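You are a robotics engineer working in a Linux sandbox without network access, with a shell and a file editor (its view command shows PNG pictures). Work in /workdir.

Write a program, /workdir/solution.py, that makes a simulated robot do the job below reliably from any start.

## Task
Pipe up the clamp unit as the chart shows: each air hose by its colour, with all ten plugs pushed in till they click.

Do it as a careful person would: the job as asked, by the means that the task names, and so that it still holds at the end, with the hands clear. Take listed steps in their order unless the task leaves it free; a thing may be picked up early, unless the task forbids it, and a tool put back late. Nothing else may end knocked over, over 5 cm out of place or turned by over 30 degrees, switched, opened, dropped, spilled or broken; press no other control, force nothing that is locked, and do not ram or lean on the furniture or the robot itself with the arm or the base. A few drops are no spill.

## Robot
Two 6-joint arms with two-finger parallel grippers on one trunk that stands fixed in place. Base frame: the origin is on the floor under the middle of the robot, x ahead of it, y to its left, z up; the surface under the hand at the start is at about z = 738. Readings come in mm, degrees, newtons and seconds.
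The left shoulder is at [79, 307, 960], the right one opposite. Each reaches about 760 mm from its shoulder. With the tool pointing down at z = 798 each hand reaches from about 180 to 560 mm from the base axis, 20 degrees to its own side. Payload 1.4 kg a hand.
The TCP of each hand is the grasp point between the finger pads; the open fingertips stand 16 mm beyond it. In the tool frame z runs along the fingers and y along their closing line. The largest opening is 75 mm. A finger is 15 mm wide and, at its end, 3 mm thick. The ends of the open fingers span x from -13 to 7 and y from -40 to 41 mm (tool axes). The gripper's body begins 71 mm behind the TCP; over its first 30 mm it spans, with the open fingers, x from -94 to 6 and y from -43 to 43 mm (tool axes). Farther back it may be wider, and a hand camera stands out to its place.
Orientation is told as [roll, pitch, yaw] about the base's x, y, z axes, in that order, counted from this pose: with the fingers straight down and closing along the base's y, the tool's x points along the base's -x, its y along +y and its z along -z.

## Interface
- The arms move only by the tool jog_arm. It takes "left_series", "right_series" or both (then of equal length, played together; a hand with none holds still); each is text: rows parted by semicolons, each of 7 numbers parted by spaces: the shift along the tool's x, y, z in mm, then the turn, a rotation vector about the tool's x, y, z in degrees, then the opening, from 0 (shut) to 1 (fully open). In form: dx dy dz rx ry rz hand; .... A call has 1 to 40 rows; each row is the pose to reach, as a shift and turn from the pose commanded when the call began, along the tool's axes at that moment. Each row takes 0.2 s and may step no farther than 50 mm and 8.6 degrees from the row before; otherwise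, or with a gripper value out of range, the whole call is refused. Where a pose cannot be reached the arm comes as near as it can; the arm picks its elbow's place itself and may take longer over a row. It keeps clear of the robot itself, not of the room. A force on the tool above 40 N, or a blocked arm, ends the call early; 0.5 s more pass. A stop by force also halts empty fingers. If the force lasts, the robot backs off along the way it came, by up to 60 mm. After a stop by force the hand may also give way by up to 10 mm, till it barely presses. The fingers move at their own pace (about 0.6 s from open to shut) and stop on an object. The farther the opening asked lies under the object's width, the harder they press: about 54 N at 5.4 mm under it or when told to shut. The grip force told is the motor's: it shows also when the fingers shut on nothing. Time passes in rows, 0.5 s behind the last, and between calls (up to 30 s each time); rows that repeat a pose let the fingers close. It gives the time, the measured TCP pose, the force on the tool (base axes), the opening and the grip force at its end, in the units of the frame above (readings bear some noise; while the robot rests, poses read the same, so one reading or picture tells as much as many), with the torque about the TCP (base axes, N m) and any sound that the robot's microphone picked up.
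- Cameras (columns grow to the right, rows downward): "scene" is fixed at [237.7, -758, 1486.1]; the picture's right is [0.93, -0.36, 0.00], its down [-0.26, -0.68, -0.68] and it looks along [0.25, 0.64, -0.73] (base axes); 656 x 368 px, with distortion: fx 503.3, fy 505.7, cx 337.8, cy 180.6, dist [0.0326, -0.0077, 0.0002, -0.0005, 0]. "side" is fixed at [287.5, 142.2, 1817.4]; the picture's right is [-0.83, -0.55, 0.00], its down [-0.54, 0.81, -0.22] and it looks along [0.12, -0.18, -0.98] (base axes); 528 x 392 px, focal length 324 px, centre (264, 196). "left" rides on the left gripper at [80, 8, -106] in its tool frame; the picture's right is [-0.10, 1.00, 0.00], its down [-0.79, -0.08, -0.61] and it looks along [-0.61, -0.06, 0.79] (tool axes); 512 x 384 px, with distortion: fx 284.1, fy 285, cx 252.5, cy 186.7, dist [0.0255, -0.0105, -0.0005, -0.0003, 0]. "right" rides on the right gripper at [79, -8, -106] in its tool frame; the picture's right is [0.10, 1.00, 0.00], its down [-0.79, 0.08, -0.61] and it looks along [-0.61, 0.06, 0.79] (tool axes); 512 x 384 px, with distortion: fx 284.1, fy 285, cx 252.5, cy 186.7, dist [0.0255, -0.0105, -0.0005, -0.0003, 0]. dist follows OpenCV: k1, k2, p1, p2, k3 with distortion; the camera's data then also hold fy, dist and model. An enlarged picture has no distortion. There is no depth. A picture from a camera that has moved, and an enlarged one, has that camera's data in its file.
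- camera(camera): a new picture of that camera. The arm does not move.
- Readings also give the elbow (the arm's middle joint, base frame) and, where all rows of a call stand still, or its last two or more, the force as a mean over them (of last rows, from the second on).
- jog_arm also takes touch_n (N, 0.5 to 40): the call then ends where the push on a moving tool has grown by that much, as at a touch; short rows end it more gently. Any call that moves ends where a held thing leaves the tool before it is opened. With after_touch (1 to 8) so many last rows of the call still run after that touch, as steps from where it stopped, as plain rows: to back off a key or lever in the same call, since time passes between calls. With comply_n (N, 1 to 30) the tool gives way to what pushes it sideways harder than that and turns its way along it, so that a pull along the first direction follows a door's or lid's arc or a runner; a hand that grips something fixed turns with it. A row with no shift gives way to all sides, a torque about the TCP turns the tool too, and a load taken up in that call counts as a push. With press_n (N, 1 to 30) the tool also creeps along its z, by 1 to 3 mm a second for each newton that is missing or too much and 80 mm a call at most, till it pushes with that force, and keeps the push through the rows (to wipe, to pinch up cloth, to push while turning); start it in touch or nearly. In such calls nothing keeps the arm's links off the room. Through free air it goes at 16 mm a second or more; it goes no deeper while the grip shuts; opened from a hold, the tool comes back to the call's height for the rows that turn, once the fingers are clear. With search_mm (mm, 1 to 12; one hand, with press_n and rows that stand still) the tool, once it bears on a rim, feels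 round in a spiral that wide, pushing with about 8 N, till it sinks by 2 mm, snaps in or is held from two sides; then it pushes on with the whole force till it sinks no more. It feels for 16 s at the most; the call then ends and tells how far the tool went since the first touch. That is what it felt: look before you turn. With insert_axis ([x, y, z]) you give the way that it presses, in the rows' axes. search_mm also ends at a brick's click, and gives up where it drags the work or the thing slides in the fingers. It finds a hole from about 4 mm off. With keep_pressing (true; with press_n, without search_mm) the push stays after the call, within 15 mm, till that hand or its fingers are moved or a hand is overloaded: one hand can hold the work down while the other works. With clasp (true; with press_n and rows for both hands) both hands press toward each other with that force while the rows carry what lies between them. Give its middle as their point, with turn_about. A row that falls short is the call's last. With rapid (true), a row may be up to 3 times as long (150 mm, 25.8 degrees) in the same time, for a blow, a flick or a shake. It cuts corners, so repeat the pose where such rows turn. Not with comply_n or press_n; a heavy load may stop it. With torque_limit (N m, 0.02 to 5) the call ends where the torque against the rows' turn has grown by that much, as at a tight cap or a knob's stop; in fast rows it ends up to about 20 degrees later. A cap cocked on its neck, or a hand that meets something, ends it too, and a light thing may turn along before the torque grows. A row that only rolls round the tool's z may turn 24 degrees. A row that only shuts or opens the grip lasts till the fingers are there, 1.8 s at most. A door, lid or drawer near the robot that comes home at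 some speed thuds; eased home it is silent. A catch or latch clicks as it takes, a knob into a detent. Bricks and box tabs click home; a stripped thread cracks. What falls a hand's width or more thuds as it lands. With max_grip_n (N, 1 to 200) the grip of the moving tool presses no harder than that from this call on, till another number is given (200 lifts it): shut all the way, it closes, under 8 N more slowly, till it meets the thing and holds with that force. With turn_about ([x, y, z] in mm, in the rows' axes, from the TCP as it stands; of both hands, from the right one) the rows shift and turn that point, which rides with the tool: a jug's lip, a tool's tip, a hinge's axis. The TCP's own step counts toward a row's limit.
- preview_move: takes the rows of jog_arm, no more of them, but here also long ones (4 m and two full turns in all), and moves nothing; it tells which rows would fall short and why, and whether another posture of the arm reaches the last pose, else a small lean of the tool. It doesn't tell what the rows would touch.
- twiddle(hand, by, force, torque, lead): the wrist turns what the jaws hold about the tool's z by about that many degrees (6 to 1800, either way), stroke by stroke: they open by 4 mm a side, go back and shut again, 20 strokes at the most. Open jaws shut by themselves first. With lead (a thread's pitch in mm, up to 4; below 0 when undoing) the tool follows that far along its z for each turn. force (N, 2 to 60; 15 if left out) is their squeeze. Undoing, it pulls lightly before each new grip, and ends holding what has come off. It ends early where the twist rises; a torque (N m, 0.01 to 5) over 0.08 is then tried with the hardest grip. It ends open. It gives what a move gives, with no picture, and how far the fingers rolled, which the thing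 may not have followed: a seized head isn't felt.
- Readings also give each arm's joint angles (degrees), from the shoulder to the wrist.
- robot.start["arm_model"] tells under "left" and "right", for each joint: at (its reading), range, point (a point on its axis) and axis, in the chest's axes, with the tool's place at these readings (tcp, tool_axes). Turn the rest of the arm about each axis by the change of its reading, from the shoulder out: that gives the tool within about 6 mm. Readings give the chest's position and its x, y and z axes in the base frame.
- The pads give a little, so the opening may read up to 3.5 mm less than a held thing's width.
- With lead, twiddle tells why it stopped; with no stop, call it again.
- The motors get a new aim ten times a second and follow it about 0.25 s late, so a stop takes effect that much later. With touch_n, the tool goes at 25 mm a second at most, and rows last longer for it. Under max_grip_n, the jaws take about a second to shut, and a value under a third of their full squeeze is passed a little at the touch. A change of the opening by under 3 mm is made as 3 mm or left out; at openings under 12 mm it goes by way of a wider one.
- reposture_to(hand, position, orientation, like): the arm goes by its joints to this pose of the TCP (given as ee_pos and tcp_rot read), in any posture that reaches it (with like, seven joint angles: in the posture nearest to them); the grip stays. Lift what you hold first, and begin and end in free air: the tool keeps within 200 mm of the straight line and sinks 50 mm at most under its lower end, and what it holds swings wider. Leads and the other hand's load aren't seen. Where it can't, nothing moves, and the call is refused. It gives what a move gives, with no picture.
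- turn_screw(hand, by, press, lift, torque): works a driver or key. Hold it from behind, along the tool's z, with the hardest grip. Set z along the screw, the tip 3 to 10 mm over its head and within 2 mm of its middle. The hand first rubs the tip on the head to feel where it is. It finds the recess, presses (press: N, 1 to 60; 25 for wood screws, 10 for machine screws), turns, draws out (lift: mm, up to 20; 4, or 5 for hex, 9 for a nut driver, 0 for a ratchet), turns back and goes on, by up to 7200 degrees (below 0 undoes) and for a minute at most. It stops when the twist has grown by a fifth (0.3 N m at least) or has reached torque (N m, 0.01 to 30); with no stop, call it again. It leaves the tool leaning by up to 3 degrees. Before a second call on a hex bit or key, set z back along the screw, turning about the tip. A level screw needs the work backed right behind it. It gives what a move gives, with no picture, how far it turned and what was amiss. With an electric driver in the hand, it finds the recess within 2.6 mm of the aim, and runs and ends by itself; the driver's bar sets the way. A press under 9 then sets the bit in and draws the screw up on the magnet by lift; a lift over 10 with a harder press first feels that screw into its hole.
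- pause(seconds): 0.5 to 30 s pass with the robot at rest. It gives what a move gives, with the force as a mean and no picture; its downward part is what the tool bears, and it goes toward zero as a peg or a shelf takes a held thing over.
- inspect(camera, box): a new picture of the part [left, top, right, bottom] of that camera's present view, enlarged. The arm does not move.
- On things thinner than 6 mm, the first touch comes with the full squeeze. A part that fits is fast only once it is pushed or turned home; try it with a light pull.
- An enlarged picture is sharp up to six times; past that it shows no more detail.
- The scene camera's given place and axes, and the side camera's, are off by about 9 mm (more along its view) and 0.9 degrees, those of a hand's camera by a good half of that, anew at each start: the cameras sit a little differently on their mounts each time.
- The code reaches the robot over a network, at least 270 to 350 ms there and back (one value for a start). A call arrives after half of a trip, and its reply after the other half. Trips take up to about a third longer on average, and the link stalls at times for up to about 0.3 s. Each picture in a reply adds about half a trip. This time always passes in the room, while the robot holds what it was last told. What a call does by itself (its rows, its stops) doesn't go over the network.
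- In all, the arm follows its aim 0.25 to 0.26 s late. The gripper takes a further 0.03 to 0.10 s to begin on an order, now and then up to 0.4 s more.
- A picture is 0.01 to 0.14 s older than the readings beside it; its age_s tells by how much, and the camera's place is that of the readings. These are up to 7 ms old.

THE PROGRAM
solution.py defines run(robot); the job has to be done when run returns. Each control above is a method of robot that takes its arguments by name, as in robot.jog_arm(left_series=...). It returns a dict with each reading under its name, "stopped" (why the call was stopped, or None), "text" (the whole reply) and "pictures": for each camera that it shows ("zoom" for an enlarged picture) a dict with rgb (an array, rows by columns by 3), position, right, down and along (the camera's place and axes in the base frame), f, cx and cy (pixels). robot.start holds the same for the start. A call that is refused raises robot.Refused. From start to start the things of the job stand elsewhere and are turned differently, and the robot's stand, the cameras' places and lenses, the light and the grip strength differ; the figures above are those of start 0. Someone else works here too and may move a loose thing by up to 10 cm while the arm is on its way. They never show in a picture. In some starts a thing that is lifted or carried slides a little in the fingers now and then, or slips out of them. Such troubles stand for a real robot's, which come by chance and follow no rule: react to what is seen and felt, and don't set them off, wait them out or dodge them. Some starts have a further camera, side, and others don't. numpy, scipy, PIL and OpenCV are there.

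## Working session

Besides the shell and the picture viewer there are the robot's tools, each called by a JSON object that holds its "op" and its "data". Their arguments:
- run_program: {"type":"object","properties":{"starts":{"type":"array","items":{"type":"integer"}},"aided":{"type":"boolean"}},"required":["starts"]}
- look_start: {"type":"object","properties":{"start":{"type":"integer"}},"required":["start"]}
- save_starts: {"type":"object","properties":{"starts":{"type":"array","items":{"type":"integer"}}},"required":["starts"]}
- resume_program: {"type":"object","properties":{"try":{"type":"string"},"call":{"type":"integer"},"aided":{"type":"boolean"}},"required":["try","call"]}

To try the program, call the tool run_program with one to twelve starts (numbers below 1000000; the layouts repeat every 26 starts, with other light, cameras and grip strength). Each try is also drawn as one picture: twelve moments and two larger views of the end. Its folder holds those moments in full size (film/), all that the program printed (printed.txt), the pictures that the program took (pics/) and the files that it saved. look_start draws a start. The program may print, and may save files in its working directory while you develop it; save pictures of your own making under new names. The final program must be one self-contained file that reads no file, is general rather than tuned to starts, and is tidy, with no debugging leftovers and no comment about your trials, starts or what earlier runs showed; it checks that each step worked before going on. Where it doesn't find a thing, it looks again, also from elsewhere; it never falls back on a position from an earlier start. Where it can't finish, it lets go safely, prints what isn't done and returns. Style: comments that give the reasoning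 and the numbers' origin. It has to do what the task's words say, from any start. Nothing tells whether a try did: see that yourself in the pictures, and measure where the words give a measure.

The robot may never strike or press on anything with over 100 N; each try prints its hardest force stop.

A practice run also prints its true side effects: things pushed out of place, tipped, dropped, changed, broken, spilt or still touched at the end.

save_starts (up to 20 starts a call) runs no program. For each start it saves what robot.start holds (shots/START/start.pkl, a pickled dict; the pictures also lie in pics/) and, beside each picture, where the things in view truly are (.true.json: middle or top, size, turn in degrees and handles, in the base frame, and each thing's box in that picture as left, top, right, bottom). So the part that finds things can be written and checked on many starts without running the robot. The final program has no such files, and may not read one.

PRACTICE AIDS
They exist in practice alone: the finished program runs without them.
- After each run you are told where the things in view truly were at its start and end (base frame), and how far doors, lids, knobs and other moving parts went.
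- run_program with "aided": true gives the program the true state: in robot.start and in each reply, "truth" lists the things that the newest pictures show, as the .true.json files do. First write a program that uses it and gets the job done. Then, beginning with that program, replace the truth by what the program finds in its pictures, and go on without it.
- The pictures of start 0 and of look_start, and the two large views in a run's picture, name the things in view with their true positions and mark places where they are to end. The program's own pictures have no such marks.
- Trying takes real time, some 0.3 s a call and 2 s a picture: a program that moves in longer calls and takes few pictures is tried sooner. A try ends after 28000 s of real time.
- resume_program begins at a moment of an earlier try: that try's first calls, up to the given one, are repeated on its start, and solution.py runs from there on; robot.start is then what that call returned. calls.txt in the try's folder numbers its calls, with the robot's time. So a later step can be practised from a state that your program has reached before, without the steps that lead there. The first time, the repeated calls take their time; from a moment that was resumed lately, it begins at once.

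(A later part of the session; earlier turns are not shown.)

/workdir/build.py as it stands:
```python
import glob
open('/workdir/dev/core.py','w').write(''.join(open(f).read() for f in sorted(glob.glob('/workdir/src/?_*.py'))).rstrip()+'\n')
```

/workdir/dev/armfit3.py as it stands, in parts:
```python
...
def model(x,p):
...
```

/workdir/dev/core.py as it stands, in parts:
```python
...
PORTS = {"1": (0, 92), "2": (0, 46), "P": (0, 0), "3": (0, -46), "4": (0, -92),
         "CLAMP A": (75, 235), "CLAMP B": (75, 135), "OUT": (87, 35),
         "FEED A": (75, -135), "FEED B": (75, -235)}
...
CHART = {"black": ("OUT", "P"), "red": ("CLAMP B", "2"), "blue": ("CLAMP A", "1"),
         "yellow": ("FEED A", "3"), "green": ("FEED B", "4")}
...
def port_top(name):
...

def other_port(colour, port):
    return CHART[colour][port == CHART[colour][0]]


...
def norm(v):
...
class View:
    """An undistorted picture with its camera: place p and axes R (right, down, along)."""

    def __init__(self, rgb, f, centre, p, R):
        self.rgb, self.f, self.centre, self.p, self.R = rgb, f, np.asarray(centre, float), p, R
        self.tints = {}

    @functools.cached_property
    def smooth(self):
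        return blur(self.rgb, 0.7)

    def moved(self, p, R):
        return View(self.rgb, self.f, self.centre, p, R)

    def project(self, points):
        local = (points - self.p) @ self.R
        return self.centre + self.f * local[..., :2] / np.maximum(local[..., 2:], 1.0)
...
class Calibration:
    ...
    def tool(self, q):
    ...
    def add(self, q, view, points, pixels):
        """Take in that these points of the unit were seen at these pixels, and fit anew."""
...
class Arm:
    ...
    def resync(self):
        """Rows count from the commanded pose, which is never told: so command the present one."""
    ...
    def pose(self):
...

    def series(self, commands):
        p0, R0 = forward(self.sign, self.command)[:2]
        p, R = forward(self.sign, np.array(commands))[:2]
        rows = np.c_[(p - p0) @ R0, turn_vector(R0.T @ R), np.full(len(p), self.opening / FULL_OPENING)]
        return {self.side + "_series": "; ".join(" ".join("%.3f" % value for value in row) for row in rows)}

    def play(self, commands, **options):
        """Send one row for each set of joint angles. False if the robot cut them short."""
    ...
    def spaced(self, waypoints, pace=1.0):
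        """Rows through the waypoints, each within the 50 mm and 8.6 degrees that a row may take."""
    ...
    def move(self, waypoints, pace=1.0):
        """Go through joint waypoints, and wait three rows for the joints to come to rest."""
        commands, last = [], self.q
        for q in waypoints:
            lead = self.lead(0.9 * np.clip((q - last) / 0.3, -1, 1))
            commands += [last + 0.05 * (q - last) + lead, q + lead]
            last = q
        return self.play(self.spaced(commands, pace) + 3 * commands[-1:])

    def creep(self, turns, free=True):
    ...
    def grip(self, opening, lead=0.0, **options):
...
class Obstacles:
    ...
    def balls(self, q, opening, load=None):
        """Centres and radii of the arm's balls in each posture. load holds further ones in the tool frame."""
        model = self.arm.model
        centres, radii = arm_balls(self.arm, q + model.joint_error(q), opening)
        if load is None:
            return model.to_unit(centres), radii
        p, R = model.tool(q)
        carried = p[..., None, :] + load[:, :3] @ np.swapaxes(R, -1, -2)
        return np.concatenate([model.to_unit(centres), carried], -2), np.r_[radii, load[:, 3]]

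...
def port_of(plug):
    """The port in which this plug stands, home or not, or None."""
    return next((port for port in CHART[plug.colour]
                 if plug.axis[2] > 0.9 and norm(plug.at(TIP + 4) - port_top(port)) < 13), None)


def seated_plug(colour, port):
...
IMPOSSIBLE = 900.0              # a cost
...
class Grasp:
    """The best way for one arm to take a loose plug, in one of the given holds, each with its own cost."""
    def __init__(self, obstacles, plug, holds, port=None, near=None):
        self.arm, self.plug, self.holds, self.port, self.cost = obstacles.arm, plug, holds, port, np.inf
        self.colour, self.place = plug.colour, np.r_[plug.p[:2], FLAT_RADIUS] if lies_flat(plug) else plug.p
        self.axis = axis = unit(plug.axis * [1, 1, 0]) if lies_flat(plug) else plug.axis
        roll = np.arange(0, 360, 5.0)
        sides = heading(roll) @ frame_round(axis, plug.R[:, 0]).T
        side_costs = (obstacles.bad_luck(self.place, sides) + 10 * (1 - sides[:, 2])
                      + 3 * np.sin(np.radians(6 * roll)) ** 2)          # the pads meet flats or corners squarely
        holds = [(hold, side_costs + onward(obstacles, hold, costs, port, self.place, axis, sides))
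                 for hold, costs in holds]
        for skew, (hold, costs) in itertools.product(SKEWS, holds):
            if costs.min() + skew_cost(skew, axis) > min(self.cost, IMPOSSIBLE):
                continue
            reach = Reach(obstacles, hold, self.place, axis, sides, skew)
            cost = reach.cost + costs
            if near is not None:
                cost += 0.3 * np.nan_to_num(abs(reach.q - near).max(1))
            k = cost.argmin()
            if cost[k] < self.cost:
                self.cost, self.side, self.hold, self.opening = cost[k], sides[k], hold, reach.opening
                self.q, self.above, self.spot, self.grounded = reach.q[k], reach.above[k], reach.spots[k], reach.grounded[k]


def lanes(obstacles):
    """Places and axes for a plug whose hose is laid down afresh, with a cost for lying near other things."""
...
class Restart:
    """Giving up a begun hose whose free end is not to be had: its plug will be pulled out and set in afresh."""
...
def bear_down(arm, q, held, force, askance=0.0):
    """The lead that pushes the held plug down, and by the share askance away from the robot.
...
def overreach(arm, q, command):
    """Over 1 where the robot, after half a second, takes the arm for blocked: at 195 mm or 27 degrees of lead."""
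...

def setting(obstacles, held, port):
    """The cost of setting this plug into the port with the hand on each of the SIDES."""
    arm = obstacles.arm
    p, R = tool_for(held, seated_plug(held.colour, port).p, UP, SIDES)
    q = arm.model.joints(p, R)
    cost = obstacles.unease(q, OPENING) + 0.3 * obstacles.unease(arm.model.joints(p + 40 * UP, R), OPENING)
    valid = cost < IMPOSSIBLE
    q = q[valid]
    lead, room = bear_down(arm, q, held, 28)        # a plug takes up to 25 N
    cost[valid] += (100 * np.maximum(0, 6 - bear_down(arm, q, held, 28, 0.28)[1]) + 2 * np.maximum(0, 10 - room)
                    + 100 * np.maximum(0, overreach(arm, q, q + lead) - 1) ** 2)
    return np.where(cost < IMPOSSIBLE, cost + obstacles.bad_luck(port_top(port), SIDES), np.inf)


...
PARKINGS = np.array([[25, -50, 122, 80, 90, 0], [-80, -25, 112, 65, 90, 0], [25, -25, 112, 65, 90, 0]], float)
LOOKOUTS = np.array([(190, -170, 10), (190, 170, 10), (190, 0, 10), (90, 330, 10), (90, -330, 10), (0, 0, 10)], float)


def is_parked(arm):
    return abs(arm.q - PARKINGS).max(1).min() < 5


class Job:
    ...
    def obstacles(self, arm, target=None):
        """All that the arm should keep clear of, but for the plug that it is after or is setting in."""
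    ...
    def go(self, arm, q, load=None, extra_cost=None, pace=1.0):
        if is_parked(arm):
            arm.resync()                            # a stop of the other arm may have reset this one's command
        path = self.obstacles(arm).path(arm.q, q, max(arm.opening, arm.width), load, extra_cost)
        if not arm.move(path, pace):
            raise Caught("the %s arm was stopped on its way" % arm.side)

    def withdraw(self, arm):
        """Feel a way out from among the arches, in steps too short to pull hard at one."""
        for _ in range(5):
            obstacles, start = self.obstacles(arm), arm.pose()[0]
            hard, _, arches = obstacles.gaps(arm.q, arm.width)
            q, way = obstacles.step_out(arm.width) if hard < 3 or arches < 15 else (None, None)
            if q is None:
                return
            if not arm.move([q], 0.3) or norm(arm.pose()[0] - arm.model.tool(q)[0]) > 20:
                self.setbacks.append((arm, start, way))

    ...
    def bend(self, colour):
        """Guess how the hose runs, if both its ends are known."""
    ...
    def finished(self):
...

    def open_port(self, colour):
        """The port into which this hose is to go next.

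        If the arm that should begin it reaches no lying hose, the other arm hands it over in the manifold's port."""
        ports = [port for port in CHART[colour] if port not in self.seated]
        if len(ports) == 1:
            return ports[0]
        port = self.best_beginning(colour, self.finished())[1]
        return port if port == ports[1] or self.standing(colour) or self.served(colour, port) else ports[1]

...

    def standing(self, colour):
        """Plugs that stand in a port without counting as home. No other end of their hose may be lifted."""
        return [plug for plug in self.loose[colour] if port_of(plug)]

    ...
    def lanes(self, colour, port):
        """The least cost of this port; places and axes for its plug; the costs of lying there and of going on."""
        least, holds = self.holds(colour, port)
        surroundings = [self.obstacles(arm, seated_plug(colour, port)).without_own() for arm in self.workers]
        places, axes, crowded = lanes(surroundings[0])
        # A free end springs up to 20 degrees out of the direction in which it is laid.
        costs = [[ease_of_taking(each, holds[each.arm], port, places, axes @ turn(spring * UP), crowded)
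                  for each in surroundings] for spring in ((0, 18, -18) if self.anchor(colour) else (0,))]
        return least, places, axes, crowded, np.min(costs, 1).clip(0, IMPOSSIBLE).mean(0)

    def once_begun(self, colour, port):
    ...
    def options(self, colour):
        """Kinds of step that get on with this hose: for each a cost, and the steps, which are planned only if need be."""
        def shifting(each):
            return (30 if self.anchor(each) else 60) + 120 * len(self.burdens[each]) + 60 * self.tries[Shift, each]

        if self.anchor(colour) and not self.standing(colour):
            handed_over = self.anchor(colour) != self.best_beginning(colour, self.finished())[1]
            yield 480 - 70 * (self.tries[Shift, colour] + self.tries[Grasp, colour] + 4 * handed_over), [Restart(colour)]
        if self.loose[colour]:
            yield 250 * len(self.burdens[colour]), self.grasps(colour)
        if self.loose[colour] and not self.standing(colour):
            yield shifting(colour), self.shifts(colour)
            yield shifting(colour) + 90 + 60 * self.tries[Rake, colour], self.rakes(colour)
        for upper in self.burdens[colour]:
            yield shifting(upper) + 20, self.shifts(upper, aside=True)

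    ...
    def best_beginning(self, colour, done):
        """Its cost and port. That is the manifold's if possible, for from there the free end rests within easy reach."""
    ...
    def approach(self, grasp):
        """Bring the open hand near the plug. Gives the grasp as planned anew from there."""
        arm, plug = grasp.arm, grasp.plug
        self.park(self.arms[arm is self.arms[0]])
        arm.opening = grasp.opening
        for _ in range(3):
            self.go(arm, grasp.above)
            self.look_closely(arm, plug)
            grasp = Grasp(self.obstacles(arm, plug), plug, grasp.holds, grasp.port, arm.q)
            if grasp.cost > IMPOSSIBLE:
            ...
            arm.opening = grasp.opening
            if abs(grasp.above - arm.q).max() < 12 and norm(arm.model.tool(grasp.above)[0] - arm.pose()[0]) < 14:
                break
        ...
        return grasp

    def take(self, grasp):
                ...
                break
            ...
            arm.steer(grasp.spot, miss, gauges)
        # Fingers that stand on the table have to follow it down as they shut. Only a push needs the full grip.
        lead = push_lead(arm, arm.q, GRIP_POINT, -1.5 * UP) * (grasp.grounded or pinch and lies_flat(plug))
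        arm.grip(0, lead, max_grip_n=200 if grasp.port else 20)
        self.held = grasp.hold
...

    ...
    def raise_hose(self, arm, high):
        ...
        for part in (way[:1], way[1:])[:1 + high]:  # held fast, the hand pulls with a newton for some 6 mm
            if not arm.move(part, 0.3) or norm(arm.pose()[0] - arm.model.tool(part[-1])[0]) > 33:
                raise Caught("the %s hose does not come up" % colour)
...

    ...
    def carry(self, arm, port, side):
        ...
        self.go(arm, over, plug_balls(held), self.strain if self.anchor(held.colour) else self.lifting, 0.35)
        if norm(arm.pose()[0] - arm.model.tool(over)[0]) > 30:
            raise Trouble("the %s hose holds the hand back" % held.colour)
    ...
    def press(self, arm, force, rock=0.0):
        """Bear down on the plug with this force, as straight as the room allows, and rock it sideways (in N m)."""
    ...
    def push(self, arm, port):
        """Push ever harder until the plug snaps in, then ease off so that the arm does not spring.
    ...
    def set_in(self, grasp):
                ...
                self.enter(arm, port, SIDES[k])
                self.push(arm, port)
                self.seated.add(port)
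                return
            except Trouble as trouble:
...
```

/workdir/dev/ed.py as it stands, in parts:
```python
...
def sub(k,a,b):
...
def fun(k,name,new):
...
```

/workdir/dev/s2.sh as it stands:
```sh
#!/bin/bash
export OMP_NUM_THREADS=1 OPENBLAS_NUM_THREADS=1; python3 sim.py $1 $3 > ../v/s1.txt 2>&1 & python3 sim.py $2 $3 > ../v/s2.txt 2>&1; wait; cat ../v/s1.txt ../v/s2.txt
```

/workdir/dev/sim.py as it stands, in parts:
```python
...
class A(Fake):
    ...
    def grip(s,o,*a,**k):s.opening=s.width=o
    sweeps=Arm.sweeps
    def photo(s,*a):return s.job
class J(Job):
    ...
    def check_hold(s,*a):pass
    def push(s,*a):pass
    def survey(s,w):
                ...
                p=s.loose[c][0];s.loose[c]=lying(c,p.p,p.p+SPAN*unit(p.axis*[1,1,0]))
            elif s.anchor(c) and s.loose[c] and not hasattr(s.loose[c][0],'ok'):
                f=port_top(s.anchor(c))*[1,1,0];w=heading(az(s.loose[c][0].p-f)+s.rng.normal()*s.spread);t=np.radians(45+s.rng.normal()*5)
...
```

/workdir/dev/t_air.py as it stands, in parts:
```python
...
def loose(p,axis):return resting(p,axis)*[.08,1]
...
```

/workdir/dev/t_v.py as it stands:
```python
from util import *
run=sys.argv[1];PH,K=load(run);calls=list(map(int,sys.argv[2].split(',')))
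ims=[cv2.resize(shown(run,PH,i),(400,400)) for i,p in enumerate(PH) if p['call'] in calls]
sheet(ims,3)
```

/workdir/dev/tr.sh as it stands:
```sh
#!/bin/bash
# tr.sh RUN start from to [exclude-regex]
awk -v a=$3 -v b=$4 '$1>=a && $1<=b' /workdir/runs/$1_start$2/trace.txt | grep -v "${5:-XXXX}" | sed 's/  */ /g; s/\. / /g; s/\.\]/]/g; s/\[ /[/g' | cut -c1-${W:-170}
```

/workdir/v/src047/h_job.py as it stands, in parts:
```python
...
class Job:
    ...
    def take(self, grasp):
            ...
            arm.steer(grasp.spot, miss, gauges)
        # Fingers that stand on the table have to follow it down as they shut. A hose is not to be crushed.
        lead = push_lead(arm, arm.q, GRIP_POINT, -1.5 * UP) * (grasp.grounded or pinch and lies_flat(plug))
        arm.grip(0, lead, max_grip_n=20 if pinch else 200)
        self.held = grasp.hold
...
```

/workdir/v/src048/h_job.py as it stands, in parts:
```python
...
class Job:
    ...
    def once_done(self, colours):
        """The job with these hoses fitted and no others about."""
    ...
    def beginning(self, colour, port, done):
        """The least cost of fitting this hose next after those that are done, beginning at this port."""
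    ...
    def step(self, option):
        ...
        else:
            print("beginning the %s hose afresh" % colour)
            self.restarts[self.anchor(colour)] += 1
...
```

{"op": "resume_program", "data": {"try": "048_start505", "call": 195}}

```text
start 505: the program ran to its end; ended at 397 s after 3 calls; force stops 0; side effects: ah green hose is still touched; picture: runs/049_start505/film.png
truly, at the start (base frame, mm): black air hose middle [632.0, -88.0, 748.0]; black hose plug middle [524.0, 38.0, 751.0], turned 31.0 degrees; black hose plug middle [741.0, -214.0, 751.0], turned 27.0 degrees; blue air hose middle [562.0, 50.0, 748.0]; blue hose plug middle [466.0, 185.0, 751.0], turned 50.0 degrees; blue hose plug middle [658.0, -86.0, 751.0], turned 49.0 degrees; red air hose middle [734.0, -124.0, 748.0]; red hose plug middle [626.0, 2.0, 751.0], turned 45.0 degrees; red hose plug middle [842.0, -251.0, 751.0], turned 32.0 degrees; yellow air hose middle [573.0, 107.0, 755.0]; yellow hose plug middle [483.0, 246.0, 751.0], turned -68.0 degrees; yellow hose plug middle [642.0, -43.0, 757.0], turned -69.0 degrees; green air hose middle [668.0, 23.0, 748.0]; green hose plug middle [538.0, 127.0, 751.0], turned 75.0 degrees; green hose plug middle [797.0, -81.0, 751.0], turned 54.0 degrees; scrap tray middle [176.0, 464.0, 758.0], turned -51.0 degrees
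truly, at the end (base frame, mm): black air hose middle [631.0, -89.0, 748.0]; black hose plug middle [521.0, 35.0, 751.0], turned 41.0 degrees; black hose plug middle [740.0, -214.0, 751.0], turned 41.0 degrees; blue air hose middle [457.0, 0.0, 853.0]; blue hose plug middle [419.0, -76.0, 788.0], turned 15.0 degrees; blue hose plug middle [401.0, 81.0, 792.0], turned 114.0 degrees; red air hose middle [732.0, -126.0, 748.0]; red hose plug middle [615.0, -8.0, 751.0], turned 48.0 degrees; red hose plug middle [841.0, -251.0, 751.0], turned 41.0 degrees; yellow air hose middle [552.0, 109.0, 752.0]; yellow hose plug middle [499.0, 266.0, 751.0], turned 17.0 degrees; yellow hose plug middle [609.0, -47.0, 752.0], turned -69.0 degrees; green air hose middle [482.0, 25.0, 779.0]; green hose plug middle [369.0, 114.0, 792.0], turned -90.0 degrees; green hose plug middle [639.0, 16.0, 751.0], turned 97.0 degrees; bronze element middle [223.0, 309.0, 764.0], turned -51.0 degrees
196 [[17.7, 26.5, 146.0, -42.7, 45.5, -30.0], [17.8, 27.2, 147.0, -40.0, 46.4, -29.9]] 6 [ 17.9  25.2 145.9 -43.8  44.7 -29.8] ['time_s: 393.2', 'left_ee_pos: [381.4, 89.8, 811.0]', 'left_tcp_rot: [2.3, -64.9, -72.2]', 'left_wrist_force: [-1.0, 3.6, 9.2]', 'left_mean force: [-1.27, 1.66, 8.53]', 'left_ft_torque: [-0.12, 0.02, 0.03]', 'left_grip_width: 12.5', 'left_grip_force: 53.8', 'left_joint angles: [17.6, 25.1, 0.0, 146.0, -43.9, 44.4, -29.6]', 'left_elbow: [186.1, 259.8, 1199.0]', "left joints allow a turn about the tool's z of: [90.0, -150.0]"]
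198 [[17.7, 26.7, 146.8, -40.4, 46.1, -29.9], [16.9, 21.5, 145.8, -42.7, 43.1, -29.7]] 13 [ 16.8  20.4 146.2 -46.2  43.  -29.5] ['time_s: 397.2', 'left_ee_pos: [380.3, 93.5, 817.5]', 'left_tcp_rot: [1.6, -64.7, -71.0]', 'left_wrist_force: [0.4, -0.4, -4.1]', 'left_mean force: [0.42, -0.62, -4.05]', 'left_ft_torque: [0.07, 0.1, 0.08]', 'left_grip_width: 4.2', 'left_grip_force: 53.9', 'left_joint angles: [17.0, 22.9, 0.0, 146.5, -41.8, 44.5, -29.5]', 'left_elbow: [177.0, 264.1, 1202.7]', "left joints allow a turn about the tool's z of: [90.0, -150.0]"]
```

```bash
cd /workdir/dev; python3 t_v.py 048_start505 176,178,180,186,194,197
```

```text
(no output)
```

View /workdir/v/a.png

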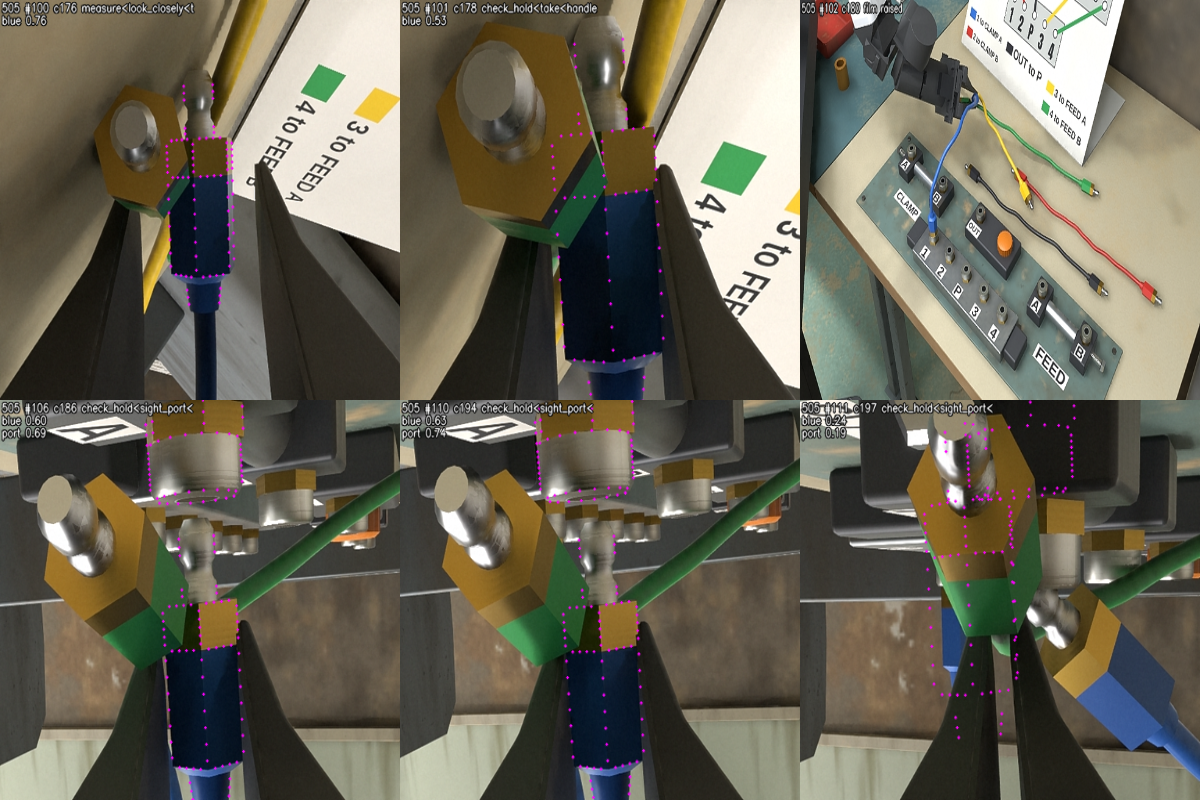

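```bash
cd /workdir/dev; W=120 ./tr.sh 048 511 690 712 "\[\]\|look\|creep\|survey"; echo;  W=120 ./tr.sh 048 580 560 580 "\[\]\|look\|creep\|survey"; echo; W=120 ./tr.sh 048 580 748 760 "\[\]\|look\|creep\|survey"
```

```text
693 1455 hold #384 [1 0.1 1.1] slant 48.5 y 3.6 s0.44 w17.6
694 1460 move lift<pull_out<raise_hose 1 r [24 70 51 14 141 51] [71 -222 61] err [0.1 0.5 -46 ]
695 1462 press -10 True F [4.9 1.1 -15.8] tip z -3.6 lean 16.5
696 1465 press -14 True F [2.8 1.7 -16.8] tip z -2.7 lean 16.6
697 1467 press -18 True F [6.2 2.2 -16 ] tip z -2.9 lean 16.6
698 1469 press -22 True F [1.5 0.5 -15.9] tip z -2.9 lean 16.6
698 1469 press -26 False F [1.5 0.5 -15.9] tip z -2.9 lean 16.6
698 1469 press -30 False F [1.5 0.5 -15.9] tip z -2.9 lean 16.6
698 1469 press -34 False F [1.5 0.5 -15.9] tip z -2.9 lean 16.6
699 1472 press 0 True F [-2.2 -2.2 -3.1] tip z -8.5 lean 15.9
699 1472 ## the green plug sticks in its port
702 1477 move let_go<handle<step 1 r [27 63 59 16 142 55] [60 -190 82] err [0.4 1 -4.3]
703 1483 move go<park<work 3 r [24 -51 122 79 90 -0] [-421 -3 286] err [0.7 -1.9 3.6]
712 1483 choose cost 140/140 op 32 [-3 -0 11.5] [20 65 58 10 120 28] [75 -234 51] sl 55 h 2 {}
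712 1483 ## taking the green hose to port FEED B with the right arm

563 1196 hold #318 [1.7 0.2 -2.5] slant 58.4 y 0.3 s0.60 w16.3
564 1200 move lift<pull_out<raise_hose 1 l [70 60 70 -10 75 -10] [75 -125 64] err [2.6 0.8 -45.1]
565 1203 press -10 True F [1.2 -4.3 -13.5] tip z -5.3 lean 3.3
566 1205 press -14 True F [-0.1 -1.7 -12.5] tip z -5.3 lean 3.3
567 1207 press -18 True F [-1.3 3.3 -11.2] tip z -5.4 lean 3.3
567 1207 press -22 False F [-1.3 3.3 -11.2] tip z -5.4 lean 3.3
567 1207 press -26 False F [-1.3 3.3 -11.2] tip z -5.4 lean 3.3
567 1207 press -30 False F [-1.3 3.3 -11.2] tip z -5.4 lean 3.3
567 1207 press -34 False F [-1.3 3.3 -11.2] tip z -5.4 lean 3.3
568 1210 press 0 True F [-2.2 3.8 -1.5] tip z -11.2 lean 3.5
568 1210 ## the yellow plug sticks in its port
571 1215 move let_go<handle<step 1 l [69 51 81 -10 73 -11] [65 -94 89] err [-2.2 -1.6 -4.4]
572 1220 move go<park<work 1 l [25 -51 122 80 90 1] [-150 419 289] err [-0.5 -0.3 1 ]

754 1544 hold #425 [-2.8 0.5 -0.9] slant 59.5 y 4.9 s0.75 w15.8
755 1548 move lift<pull_out<raise_hose 1 l [64 71 45 19 46 -49] [82 -119 66] err [3.2 3 -44 ]
756 1551 press -10 True F [-1.7 2.9 -11.4] tip z -2.4 lean 6.1
757 1554 ## !call 757 jog_arm {'heard': 'pop'}
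757 1554 press -14 True F [1.4 -1.5 -0.3] tip z 152.6 lean 25.8
758 1557 move raise_hose<set_in<handle 1 l [65 58 34 19 44 -49] [85 -158 285] err [-1.2 -0.6 -10.6]
759 1563 move raise_hose<set_in<handle 2 l [65 36 40 17 42 -32] [38 -101 487] err [-2.4 -1.4 -6.2]
```

```bash
cd /workdir/dev; for s in 8 580 554 320 511 574; do echo "== $s"; grep -E "carried.*aim|end seen|survey (green|yellow) \['[^']*'\]|afresh" ../runs/048_start$s/trace.txt | sed -E 's/ +/ /g; s/^ ?([0-9]+) [0-9]+/\1/; s/carried //; s/side /s/; s/#[0-9]+//; s/[0-9]+ end seen/->/; s/survey //; s/## beginning the//; s/ hose afresh/ RESTART/' | head -26 | tr '\n' ' ' | cut -c1-1000; echo; done
```

```text
== 8
150 FEED B s98 aim -10 -> -11  183 green ['p[ 291.6 -282.3 20.1] tilt 45 az -7 s0.61'] 184  green RESTART 220 FEED B s-128 aim 45 -> 67  264 green ['p[159.6 -35.3 20.6] tilt 44 az 58 s0.72'] 291 green ['p[165.5 -11.7 15.5] tilt 57 az 61 s0.84'] 389 FEED A s114 aim 0 -> -6  422 yellow ['p[ 307.9 -174.2 18.9] tilt 50 az 2 s0.68'] 423  yellow RESTART 554 3 s76 aim -35 -> None  -> -93  566 3 s76 aim 10 -> None  -> -93  578 3 s76 aim 55 -> -87  615 yellow ['p[ -4.2 -218.4 21. ] tilt 25 az -91 s0.60'] 616  yellow RESTART 

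== 580
101 FEED B s98 aim -10 -> 87  112 FEED B s98 aim -55 -> 89  123 FEED B s98 aim -100 -> 92  193 FEED B s100 aim -5 -> -12  236 green ['p[ 281.1 -289.8 22.7] tilt 37 az -58 s0.91'] 255 green ['p[ 281.2 -289.4 22.4] tilt 37 az -58 s0.93'] 256  green RESTART 291 FEED B s-128 aim 45 -> 61  328 green ['p[164.8 -45.6 19.2] tilt 48 az -3 s0.83'] 505 FEED A s116 aim 0 -> -7  539 yellow ['p[ 306. -170.3 20.4] tilt 47 az -0 s0.92'] 540  yellow RESTART 768 3 s80 aim -35 -> 0  813 yellow ['p[246.9 -36.7 15.1] tilt 62 az -4 s0.93'] 814  yellow RESTART 

== 554
88 FEED B s100 aim -10 -> -25  133 green ['p[ 252.9 -380. 20.4] tilt 50 az -22 s0.75'] 134  green RESTART 168 FEED B s-126 aim 45 -> 48  205 green ['p[224.5 -70.2 21. ] tilt 42 az 48 s0.60'] 230 green ['p[239.5 -47.1 14.6] tilt 58 az 48 s0.73'] 336 FEED A s124 aim 10 -> 9  373 yellow ['p[ 306.1 -109.1 21. ] tilt 52 az 6 s0.60'] 402 yellow ['p[246.9 6.2 21. ] tilt 42 az 39 s0.60'] 523 P s82 aim -35 -> -53  706 2 s90 aim -35 -> -15  802 1 s94 aim -15 -> -13  

== 320
89 FEED A s-110 aim 55 -> 57  129 yellow ['p[192.1 46.9 22.5] tilt 40 az 55 s0.77'] 207 FEED B s88 aim -15 -> 118  219 FEED B s88 aim -60 -> None  -> None  273 green ['p[ 84.5 -429.8 21. ] tilt 25 az -87 s0.60'] 304 green ['p[ 82.5 -429.9 21. ] tilt 25 az -88 s0.60'] 335 green ['p[ 84.5 -429.8 21. ] tilt 25 az -87 s0.60'] 336  green RESTART 431 FEED B s-124 aim 45 -> 65  473 green ['p[174. -10.8 16.6] tilt 58 az 63 s0.71'] 502 green ['p[176.7 -12.3 16.5] tilt 59 az 64 s0.68'] 577 green ['p[70.4 -4.8 48.9] tilt 33 az 69 s0.79'] 610 green ['p[76.7 -9.4 49.2] tilt 30 az 58 s0.81'] 687 green ['p[150. -59.6 21.9] tilt 42 az -9 s0.95'] 760 green ['p[148.9 -41.8 24.4] tilt 27 az 12 s0.91'] 761  green RESTART 853 yellow ['p[ 56. -160.9 28.5] tilt 27 az -162 s0.80'] 854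  yellow RESTART 

== 511
164 1 s-178 aim 25 -> 21  333 2 s170 aim 25 -> 7  444 4 s162 aim -25 -> None  -> None  520  green RESTART 569 green ['p[ 0. -92. 50.3] tilt 0 az -180 s1.00'] 599 FEED B s-160 aim 55 -> None  -> 3  611 FEED B s-160 aim 96 -> None  -> 20  623 FEED B s-160 aim 124 -> None  -> 65  671 green ['p[143.3 -90.9 12.6] tilt 76 az 119 s0.87'] 672  green RESTART 828 FEED B s-156 aim 55 -> None  -> 17  840 FEED B s-156 aim 86 -> None  -> 34  

== 574
118 3 s174 aim 25 -> 9  151 yellow ['p[214.2 -8.2 21. ] tilt 38 az 10 s0.60'] 178 yellow ['p[226.6 -11. 19.6] tilt 44 az 20 s0.85'] 289 1 s-178 aim 25 -> 11  401 2 s168 aim 25 -> 14  535 P s-178 aim 20 -> 18  687 4 s166 aim -25 -> -24  720 green ['p[ 205.9 -202.9 19.8] tilt 47 az -19 s0.81'] 721  green RESTART 752 FEED B s134 aim 15 -> None  -> None  809 green ['p[ 45.6 -405. 21. ] tilt 25 az -100 s0.60'] 830 green ['p[ 45.6 -405. 21. ] tilt 25 az -100 s0.60'] 851 green ['p[ 45.6 -405. 21. ] tilt 25 az -100 s0.60'] 872 green ['p[ 45.6 -405. 21. ] tilt 25 az -100 s0.60'] 873  green RESTART 911 FEED B s-160 aim 60 -> -21  922 FEED B s-160 aim 105 -> 2  
```

```bash
cd /workdir/dev; cat films.py; python3 films.py 048 330 511:585-672; W=110 ./tr.sh 048 511 589 601 "\[\]\|hold"
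```

```text
from util import *
# films.py NNN W start:calls[:tagprefix] ...  calls = a,b,c (first picture at/after each) or a-b (all between)
ims=[];W=int(sys.argv[2])
for a in sys.argv[3:]:
    s,cs,*t=a.split(':');run='%s_start%s'%(sys.argv[1],s);PH,K=load(run)
    I=[i for i,p in enumerate(PH) if p['tag'].startswith(t[0] if t else 'film') and 'file' in p]
    if '-' in cs:lo,hi=map(int,cs.split('-'));J=[i for i in I if lo<=PH[i]['call']<=hi]
    else:J=[next((i for i in I if PH[i]['call']>=int(c)),I[-1]) for c in cs.split(',')]
    ims+=[shown(run,PH,i,W/cv2.imread(PH[i]['file']).shape[1]) for i in J]
h=max(i.shape[0] for i in ims)
sheet([cv2.copyMakeBorder(i,0,h-i.shape[0],0,0,0) for i in ims],min(len(ims),1560//W))
589 1240 move raise_hose<set_in<handle 1 r [36 49 40 55 155 76] [36 -113 292] err [1.7 0.8 -8.4]
590 1246 move raise_hose<set_in<handle 2 r [40 31 42 18 162 27] [-5 -98 527] err [0.7 -1.3 -4.7]
594 1262 move go<land<set_in 3 r [33 67 36 -8 135 -70] [143 -162 288] err [0.1 -0.9 -5 ]
596 1273 move go<land<set_in 3 r [21 69 38 23 102 -39] [108 -225 118] err [-1.8 -1.7 1.5]
598 1278 move go<carry<land 1 r [5 72 32 36 51 -33] [63 -240 105] err [-0.9 -1.2 2.3]
599 1278 carried FEED B side -160 aim 55
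600 1278 end seen None #325
601 1278 end seen 3 #326
```

View /workdir/v/a.png

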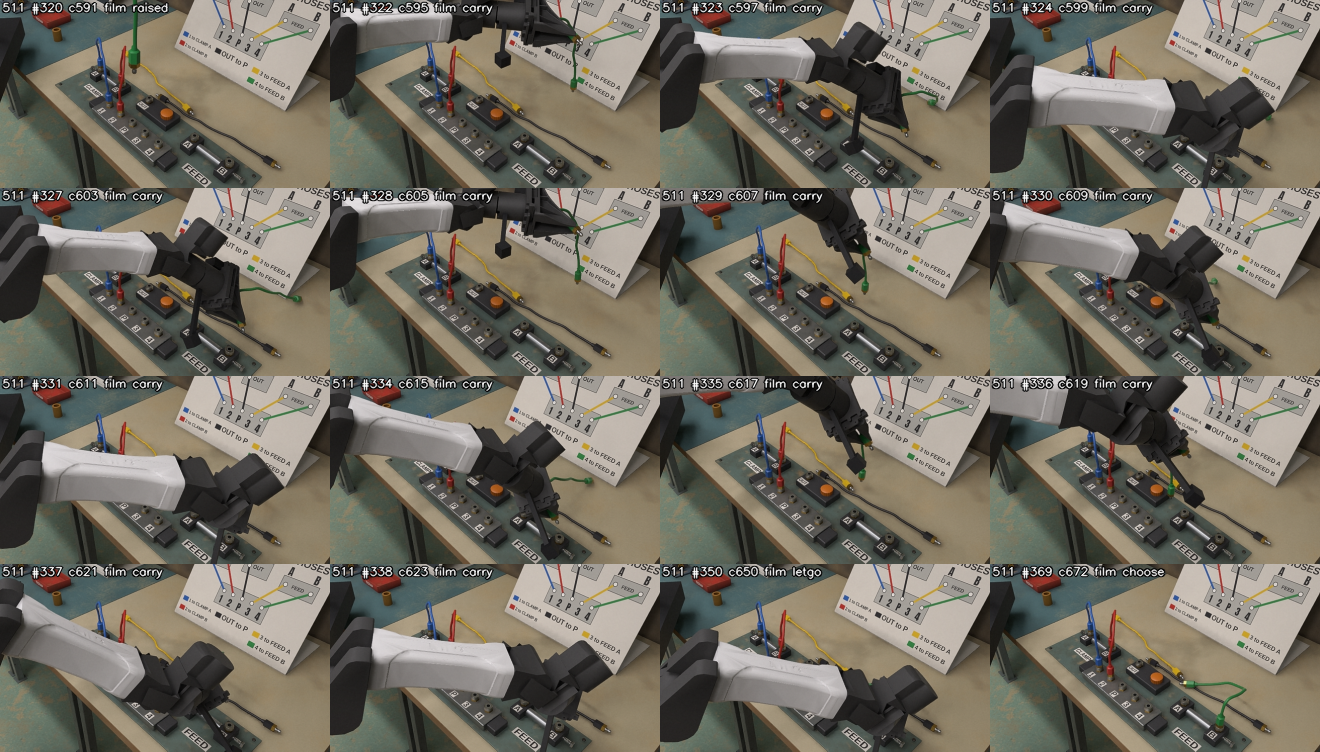

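```bash
cd /workdir/dev; grep -n "port_of" ../src/*.py | cut -c1-150; cat > e.py <<'E'
from ed import *
fun('h','served','')
sub('h','''    @functools.cache
    def standing''','''    def standing''')
fun('h','open_port','''
    def open_port(self, colour):
        """The port into which this hose is to go next."""
        anchor = self.anchor(colour)
        return other_port(colour, anchor) if anchor else self.best_beginning(colour, self.finished())[1]
''')
sub('h','''            handed_over = self.anchor(colour) != self.best_beginning(colour, self.finished())[1]
            yield 480 - 70 * (self.tries[Shift, colour] + self.tries[Grasp, colour] + 4 * handed_over), [Restart(colour)]''',
'''            yield 600 - 70 * (self.tries[Shift, colour] + self.tries[Grasp, colour]), [Restart(colour)]
            yield HANDING_OVER + 30 * self.tries[Grasp, colour], self.handovers(colour)''')
fun('h','grasps','''
    def grasps(self, colour, port=None):
        port = port or self.open_port(colour)
        for arm, holds in self.holds(colour, port)[1].items():
            for plug in self.standing(colour) or self.loose[colour]:
                yield Grasp(self.obstacles(arm, plug), plug, holds, port)

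    def rests(self, colour):
        """Empty ports in which the free end of a begun hose can wait, unlatched, for the other arm; with their costs."""
        anchor, port = self.anchor(colour), self.open_port(colour)
        spares = [name for name in PORTS if name not in self.seated | {port} and 60 < span(name, anchor) < 170]
        for spare in sorted(spares, key=lambda name: span(name, port))[:2]:
            then = copy.copy(self)
            then.loose, then.curves = {**self.loose, colour: [seated_plug(colour, spare)]}, dict(self.curves)
            then.bend(colour)
            cost = self.holds(colour, spare)[0] + min(grasp.cost for grasp in then.grasps(colour))
            if cost < IMPOSSIBLE:
                yield spare, cost

    def handovers(self, colour):
        for spare, cost in self.rests(colour):
            for grasp in self.grasps(colour, spare):
                grasp.cost += cost
                yield grasp
''')
sub('h','''        return least, places, axes, crowded, np.min(costs, 1).clip(0, IMPOSSIBLE).mean(0)
''','''        costs = np.min(costs, 1).clip(0, IMPOSSIBLE).mean(0)
        if self.anchor(colour) and port in CHART[colour] and (costs - crowded).min() > HANDING_OVER:
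            for spare, cost in self.rests(colour):
                costs = np.minimum(costs, self.lanes(colour, spare)[-1] + cost + HANDING_OVER)
        return least, places, axes, crowded, costs
''')
sub('h','''                self.push(arm, port)
                self.seated.add(port)
                return''','''                if port in CHART[colour]:
                    self.push(arm, port)
                    self.seated.add(port)
                else:                               # it only waits here: deep enough to stay, short of the latch
                    self.press(arm, 7)
                    self.press(arm, 0)
                return''')
sub('h','''LOOKOUTS = ''','''HANDING_OVER = 150                                  # the cost of passing a plug on by way of an empty port
LOOKOUTS = ''')
sub('a','''def other_port(''','''def span(port, other):
    return np.linalg.norm(port_top(port) - port_top(other))


def other_port(''')
sub('f','for port in CHART[plug.colour]\n','for port in PORTS\n')
# a standing plug has to be pulled
sub('g','''            if near is not None:''','''            if port_of(plug) in CHART[plug.colour]:                     # it may have to be pulled out of its latch
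                cost += pulling(self.arm, reach.q, hold)
            if near is not None:''')
sub('g','''def setting(''','''def pulling(arm, q, held):
    """A cost for postures in which the robot would not let the arm pull this plug with 20 N."""
    q = np.nan_to_num(q)
    lead, room = bear_down(arm, q, held, -20)
    return np.minimum(300, 400 * np.maximum(0, overreach(arm, q, q + lead) - 1) + 10 * np.maximum(0, -room))


def setting(''')
sub('h','max_grip_n=200 if grasp.port else 20','max_grip_n=20 if pinch else 200')
sub('h','Only a push needs the full grip.','A hose is not to be crushed.')
# resync
sub('h','''        if is_parked(arm):
            arm.resync()                            # a stop of the other arm may have reset this one's command
''','''        if load is None:
            arm.resync()                            # a stop, even of the other arm, may have reset the command
''')
fun('h','is_parked','')
sub('e','''        return self.play(self.spaced(commands, pace) + 3 * commands[-1:])
''','''        done = self.play(self.spaced(commands, pace) + 3 * commands[-1:])
        if done and self.distance(last) > 20:       # held back, or the command is not where it is thought to be
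            self.resync()
        return done
''')
sub('e','''    def series(''','''    def distance(self, q):
        """How far the hand is from where it would be in this posture."""
        return norm(self.pose()[0] - self.model.tool(q)[0])

    def series(''')
sub('h','norm(arm.pose()[0] - arm.model.tool(q)[0]) > 20','arm.distance(q) > 20')
sub('h','norm(arm.model.tool(grasp.above)[0] - arm.pose()[0]) < 14','arm.distance(grasp.above) < 14')
sub('h','norm(arm.pose()[0] - arm.model.tool(part[-1])[0]) > 33','arm.distance(part[-1]) > 33')
sub('h','norm(arm.pose()[0] - arm.model.tool(over)[0]) > 30','arm.distance(over) > 30')
E
python3 e.py; cd ..; python3 build.py; cd dev; grep -n is_parked core.py; timeout 570 ./s2.sh 48511,48580 48574,48008
```

```text
../src/f_world.py:286:def port_of(plug):
../src/h_job.py:196:            if port_of(other) not in (None, port_of(plug)) and off_line(view, found, other) < 16:
../src/h_job.py:200:        if anchor and found.score < 0.65 and view.p[2] > 220 and not port_of(found):
../src/h_job.py:213:                known = [plug for plug in self.ends(colour) if plug.score > 0.72 or port_of(plug)]
../src/h_job.py:225:        if port_of(plug):
../src/h_job.py:226:            return Plug(plug.colour, plug.p, plug.R, 1.0 - self.seen_open(port_of(plug)))
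../src/h_job.py:315:        return [plug for plug in self.loose[colour] if port_of(plug)]
../src/h_job.py:462:            if not port_of(plug):
../src/h_job.py:560:        if port_of(self.held.out_of(*arm.pose())):
../src/h_job.py:563:            if not port_of(self.held.out_of(*arm.pose())):
../src/h_job.py:812:            if self.held and port_of(self.held.out_of(*arm.pose())):
Traceback (most recent call last):
  File "/workdir/dev/sim.py", line 68, in <module>
    j.work();print(k,'n=%d'%len(j.seated),'[%s] %.0f+%.0fs'%(cr,t1-t,time.time()-t1),' '.join(j.out)[:900],flush=True)
    ~~~~~~^^
  File "/workdir/dev/core.py", line 2488, in work
    self.step(option)
    ~~~~~~~~~^^^^^^^^
  File "/workdir/dev/sim.py", line 40, in step
    try:Job.step(s,o)
        ~~~~~~~~^^^^^
  File "/workdir/dev/core.py", line 2443, in step
    self.handle(option.grasp, option.targets)
    ~~~~~~~~~~~^^^^^^^^^^^^^^^^^^^^^^^^^^^^^^
  File "/workdir/dev/core.py", line 2414, in handle
    grasp = self.approach(grasp)
  File "/workdir/dev/core.py", line 2097, in approach
    if abs(grasp.above - arm.q).max() < 12 and arm.distance(grasp.above) < 14:
                                               ^^^^^^^^^^^^
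AttributeError: 'A' object has no attribute 'distance'
Traceback (most recent call last):
  File "/workdir/dev/sim.py", line 68, in <module>
    j.work();print(k,'n=%d'%len(j.seated),'[%s] %.0f+%.0fs'%(cr,t1-t,time.time()-t1),' '.join(j.out)[:900],flush=True)
    ~~~~~~^^
  File "/workdir/dev/core.py", line 2488, in work
    self.step(option)
    ~~~~~~~~~^^^^^^^^
  File "/workdir/dev/sim.py", line 40, in step
    try:Job.step(s,o)
        ~~~~~~~~^^^^^
  File "/workdir/dev/core.py", line 2440, in step
    self.handle(option)
    ~~~~~~~~~~~^^^^^^^^
  File "/workdir/dev/core.py", line 2414, in handle
    grasp = self.approach(grasp)
  File "/workdir/dev/core.py", line 2097, in approach
    if abs(grasp.above - arm.q).max() < 12 and arm.distance(grasp.above) < 14:
                                               ^^^^^^^^^^^^
AttributeError: 'A' object has no attribute 'distance'
```

```bash
cd /workdir/dev; sed -i 's/    sweeps=Arm.sweeps/    sweeps=Arm.sweeps;distance=Arm.distance/; s/    def push(s,\*a):pass/    def push(s,*a):pass\n    press=push/; s/elif s.anchor(c) and s.loose\[c\] and not hasattr/elif s.anchor(c) and s.loose[c] and not s.standing(c) and not hasattr/' sim.py; timeout 575 ./s2.sh 48511,48580 48574,48008
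```

```text
(no output)
```

```bash
cd /workdir/dev; cat ../v/s1.txt ../v/s2.txt; pgrep -f sim.py
```

```text
48511 n=8 [626 619 519 602 517] 109+194s | blu Shift:l 10 | blu>1:l 5 s156 @29 | blu>CA:l 4 s54 | gre Rake:l 36 | yel>3:l 47 s174 @-4 | yel>FA:l 73 s70 !phi120/d194 | gre Rake:l 27 | red Shift:l 37 | red>2:l 4 s170 @31 | red>CB:l 4 s42 | gre Rake:l 27 | bla Shift:l 31 | bla>P:l 4 s170 @12 | bla>OT:l 4 s44 | gre Shift:l 363 | gre Rake:l 46 | gre Shift:l 362 | gre Rake:l 86 <no plug is found within re> <no plug is found within re> <no plug is found within re> <no plug is found within re> <no plug is found within re>
48580 n=10 [1585 1433 1508 2356 1158] 104+88s | gre>FB:r 133 s100 @1 | gre>FA:r 31 s116 | gre>4:l 13 s46 | yel>FA:r 56 s116 @8 | yel Shift:l 32 @44 | yel>3:l 6 s42 | bla Shift:r 25 | bla>P:l 9 s84 @-48 | bla Shift:r 14 @-32 | bla>OT:l 11 s48 | red Shift:r 25 | red>2:l 3 s90 @-21 | red Shift:l 17 @54 | red>CB:l 4 s52 | blu>1:l 4 s92 @-29 | blu>CA:l 11 s66
48574 n=8 [477 488 464 464 472] 107+322s | blu>1:l 14 s154 @24 | blu>CA:l 4 s52 | yel Shift:l 14 | yel>3:l 11 s174 @6 | yel>FA:l 32 s60 | red Shift:l 7 | red>2:l 4 s170 @6 | red>CB:l 4 s38 | bla Shift:l 8 | bla>P:l 4 s170 @21 | bla>OT:l 4 s36 | gre Rake:l 21 | gre Rake:l 33 | gre Rake:l 50 | gre Shift:l 368 | gre Shift:l 362 | gre Shift:l 362 | gre Shift:l 362 | gre Shift:l 362 | gre Shift:l 362 | gre Shift:l 362 | gre Shift:l 362 | gre Shift:l 362 | gre Shift:l 362 | gre Shift:l 362 | gre Shift:l 362 | gre Shift:l 362 | gre Shift:l 362 | gre Shift:l 362 | gre Shift:l 362 | gre Shift:l 362 | gre Shift:l 362 | gre Shift:l 362 | gre Shift:l 362 | gre Shift:l 362
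```

```bash
cd /workdir/dev; cat > e.py <<'E'
from ed import *
fun('h','best_beginning','''
    @functools.cache
    def picking(self, colour, port):
        """The least cost of taking a lying hose, wherever it is laid, with an arm that can begin it at this port."""
        return self.once_done(()).lanes(colour, port)[-1].min()

    def best_beginning(self, colour, done):
        """Its cost and port. That is the manifold's if possible, for from there the free end rests within easy reach."""
        back, front = CHART[colour]
        options = [(self.beginning(colour, front, done) + 150 * self.restarts[front], front)]
        if options[0][0] > 200:
            cost = self.beginning(colour, back, done) + 150 * self.restarts[back]
            options.append((cost + 100 + self.picking(colour, back), back))
        return min(options)
''')
E
python3 e.py; cd ..; python3 build.py; cd dev; timeout 575 ./s2.sh 48511 48574
```

```text
48511 n=10 [626 632 524 758 520] 124+161s | blu Shift:l 10 | blu>1:l 5 s156 @29 | blu>CA:l 4 s54 | gre Rake:l 36 | gre Shift:l 74 | gre>4:l 56 s166 @6 | gre>FA:l 52 s72 | gre>FB:r 10 s-152 | yel>3:l 45 s174 @11 | yel>FA:l 31 s70 !phi120/d193 | bla Shift:l 21 | bla>P:l 4 s170 @7 | bla>OT:l 5 s44 | red Shift:l 13 | red>2:l 4 s170 @20 | red>CB:l 5 s42
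48574 n=10 [477 493 472 816 472] 114+183s | blu>1:l 14 s154 @24 | blu>CA:l 4 s52 | red Shift:l 8 | red>2:l 4 s170 @21 | red>CB:l 4 s38 | bla Shift:l 8 | bla>P:l 4 s170 @1 | bla>OT:l 5 s34 | gre Shift:l 91 | gre>4:l 34 s164 @16 | gre>FA:l 41 s60 | gre>FB:r 10 s-162 !phi120/d168 | yel Shift:l 9 | yel>3:l 7 s174 @9 | yel>FA:l 12 s60
```

```bash
cd /workdir/dev; W=170 ./tr.sh 048 502 643 800 "\[\]\|move\|creep\|hold\|look"; W=150 ./tr.sh 048 547 120 165 "\[\]\|creep\|look\| port \[" | head -50;  python3 films.py 048 390 547:130-175 502:644,660,785
```

```text
644 1422 choose cost 128/128 op 0 [21 77 45 11 91 -86] [280 -16 0] None {}
644 1422 ## drawing the yellow hose nearer with the right arm
677 1451 survey yellow ['p[281.8 226.8 8.6] tilt 90 az 81 s0.84', 'p[267.4 -71.9 8.8] tilt 90 az -89 s0.50']
678 1451 ## no plug is found within reach
706 1451 survey yellow ['p[280.8 227.3 8.9] tilt 90 az 81 s0.85', 'p[267.4 -71.9 8.8] tilt 90 az -89 s0.50']
707 1451 ## no plug is found within reach
735 1451 survey yellow ['p[280.5 227.4 9 ] tilt 90 az 81 s0.85', 'p[267.4 -71.9 8.8] tilt 90 az -89 s0.50']
736 1451 ## no plug is found within reach
764 1451 survey yellow ['p[280.7 227.3 8.9] tilt 90 az 81 s0.84', 'p[267.4 -71.9 8.8] tilt 90 az -89 s0.50']
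765 1451 ## no plug is found within reach
793 1451 survey yellow ['p[280.1 227.7 9.2] tilt 90 az 81 s0.84', 'p[196.5 -68.7 11.9] tilt 107 az 167 s0.52']
794 1451 choose cost 141/122 op 43 [-3.9 4 14.2] [15 75 33 55 72 -103] [197 -69 12] sl -108 h 4 {}
794 1451 ## shifting the yellow hose with the right arm
120 251 choose cost 32/32 op 32 [-3 -0 11.5] [-17 39 116 -16 62 -89] [219 19 22] sl 62 h 3 {}
120 251 ## taking the blue hose to port CLAMP A with the right arm
122 268 move go<approach<handle 1 r [-19 31 121 -12 61 -91] [199 -12 57] err [0.7 -2.3 -3.1]
124 271 move approach<handle<step 1 r [-18 36 118 -14 62 -90] [211 1 44] err [0.2 -1.7 0.4]
130 277 hold #72 [-0.9 0.6 0.3] slant 62.8 y 0.1 s0.76 w17.1
131 281 move raise_hose<set_in<handle 1 r [-16 30 116 -7 62 -88] [207 15 81] err [1.9 -1.8 -0.7]
133 281 hold #74 [-0.8 0.6 0.3] slant 62.6 y -0.2 s0.76 w17.1
134 288 move go<carry<set_in 1 r [3 70 35 71 31 -91] [85 223 102] err [1.9 -2 1.5]
135 288 carried CLAMP A side -48 False
136 288 hold #76 [-1.1 0.6 0.3] slant 63.2 y -0.3 s0.76 w17.1
137 292 move enter<set_in<handle 1 r [3 73 39 65 31 -91] [82 223 62] err [-1 -2.1 -15.1]
138 292 hold #77 [-1.3 0.6 0.3] slant 63.0 y -0.3 s0.74 w17.1
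140 296 hold #78 [-1.3 0.6 0.3] slant 63.4 y -0.2 s0.73 w17.1
142 300 hold #79 [-1.4 0.6 0.3] slant 63.2 y -0.2 s0.74 w17.1
144 304 hold #80 [-1.4 0.6 0.3] slant 63.2 y -0.2 s0.73 w17.1
146 307 hold #81 [-1.4 0.6 0.3] slant 63.2 y -0.2 s0.74 w17.1
148 311 hold #82 [-1.4 0.6 0.3] slant 63.3 y -0.3 s0.73 w17.1
150 317 press 4 True F [-2.1 0.5 4.9] tip z -12.7 lean 2.2
151 317 hold #83 [-1.2 0.6 0.3] slant 63.4 y -0.2 s0.63 w17.1
151 317 ## the blue plug has turned too far in the fingers
152 321 move lift<pull_out<set_in 1 r [3 73 30 73 30 -88] [86 224 99] err [0.8 -3.2 -6.5]
153 321 hold #84 [-1.2 0.6 0.3] slant 63.3 y -0.2 s0.74 w17.1
154 326 move go<carry<set_in 3 r [3 71 35 70 30 -91] [83 226 94] err [0.3 0.7 -5.8]
155 326 carried CLAMP A side -48 False
156 326 hold #86 [-1.2 0.6 0.3] slant 63.3 y -0.3 s0.76 w17.1
157 331 move enter<set_in<handle 1 r [3 72 39 66 29 -91] [82 225 73] err [-1.3 -0.1 -4.2]
158 331 hold #87 [-1.4 0.6 0.4] slant 63.2 y -0.3 s0.73 w17.1
160 334 hold #88 [-1.3 0.6 0.3] slant 63.4 y -0.3 s0.73 w17.1
162 338 hold #89 [-1.3 0.6 0.3] slant 63.5 y -0.3 s0.73 w17.1
164 342 hold #90 [-1.3 0.6 0.3] slant 63.4 y -0.3 s0.75 w17.1
```

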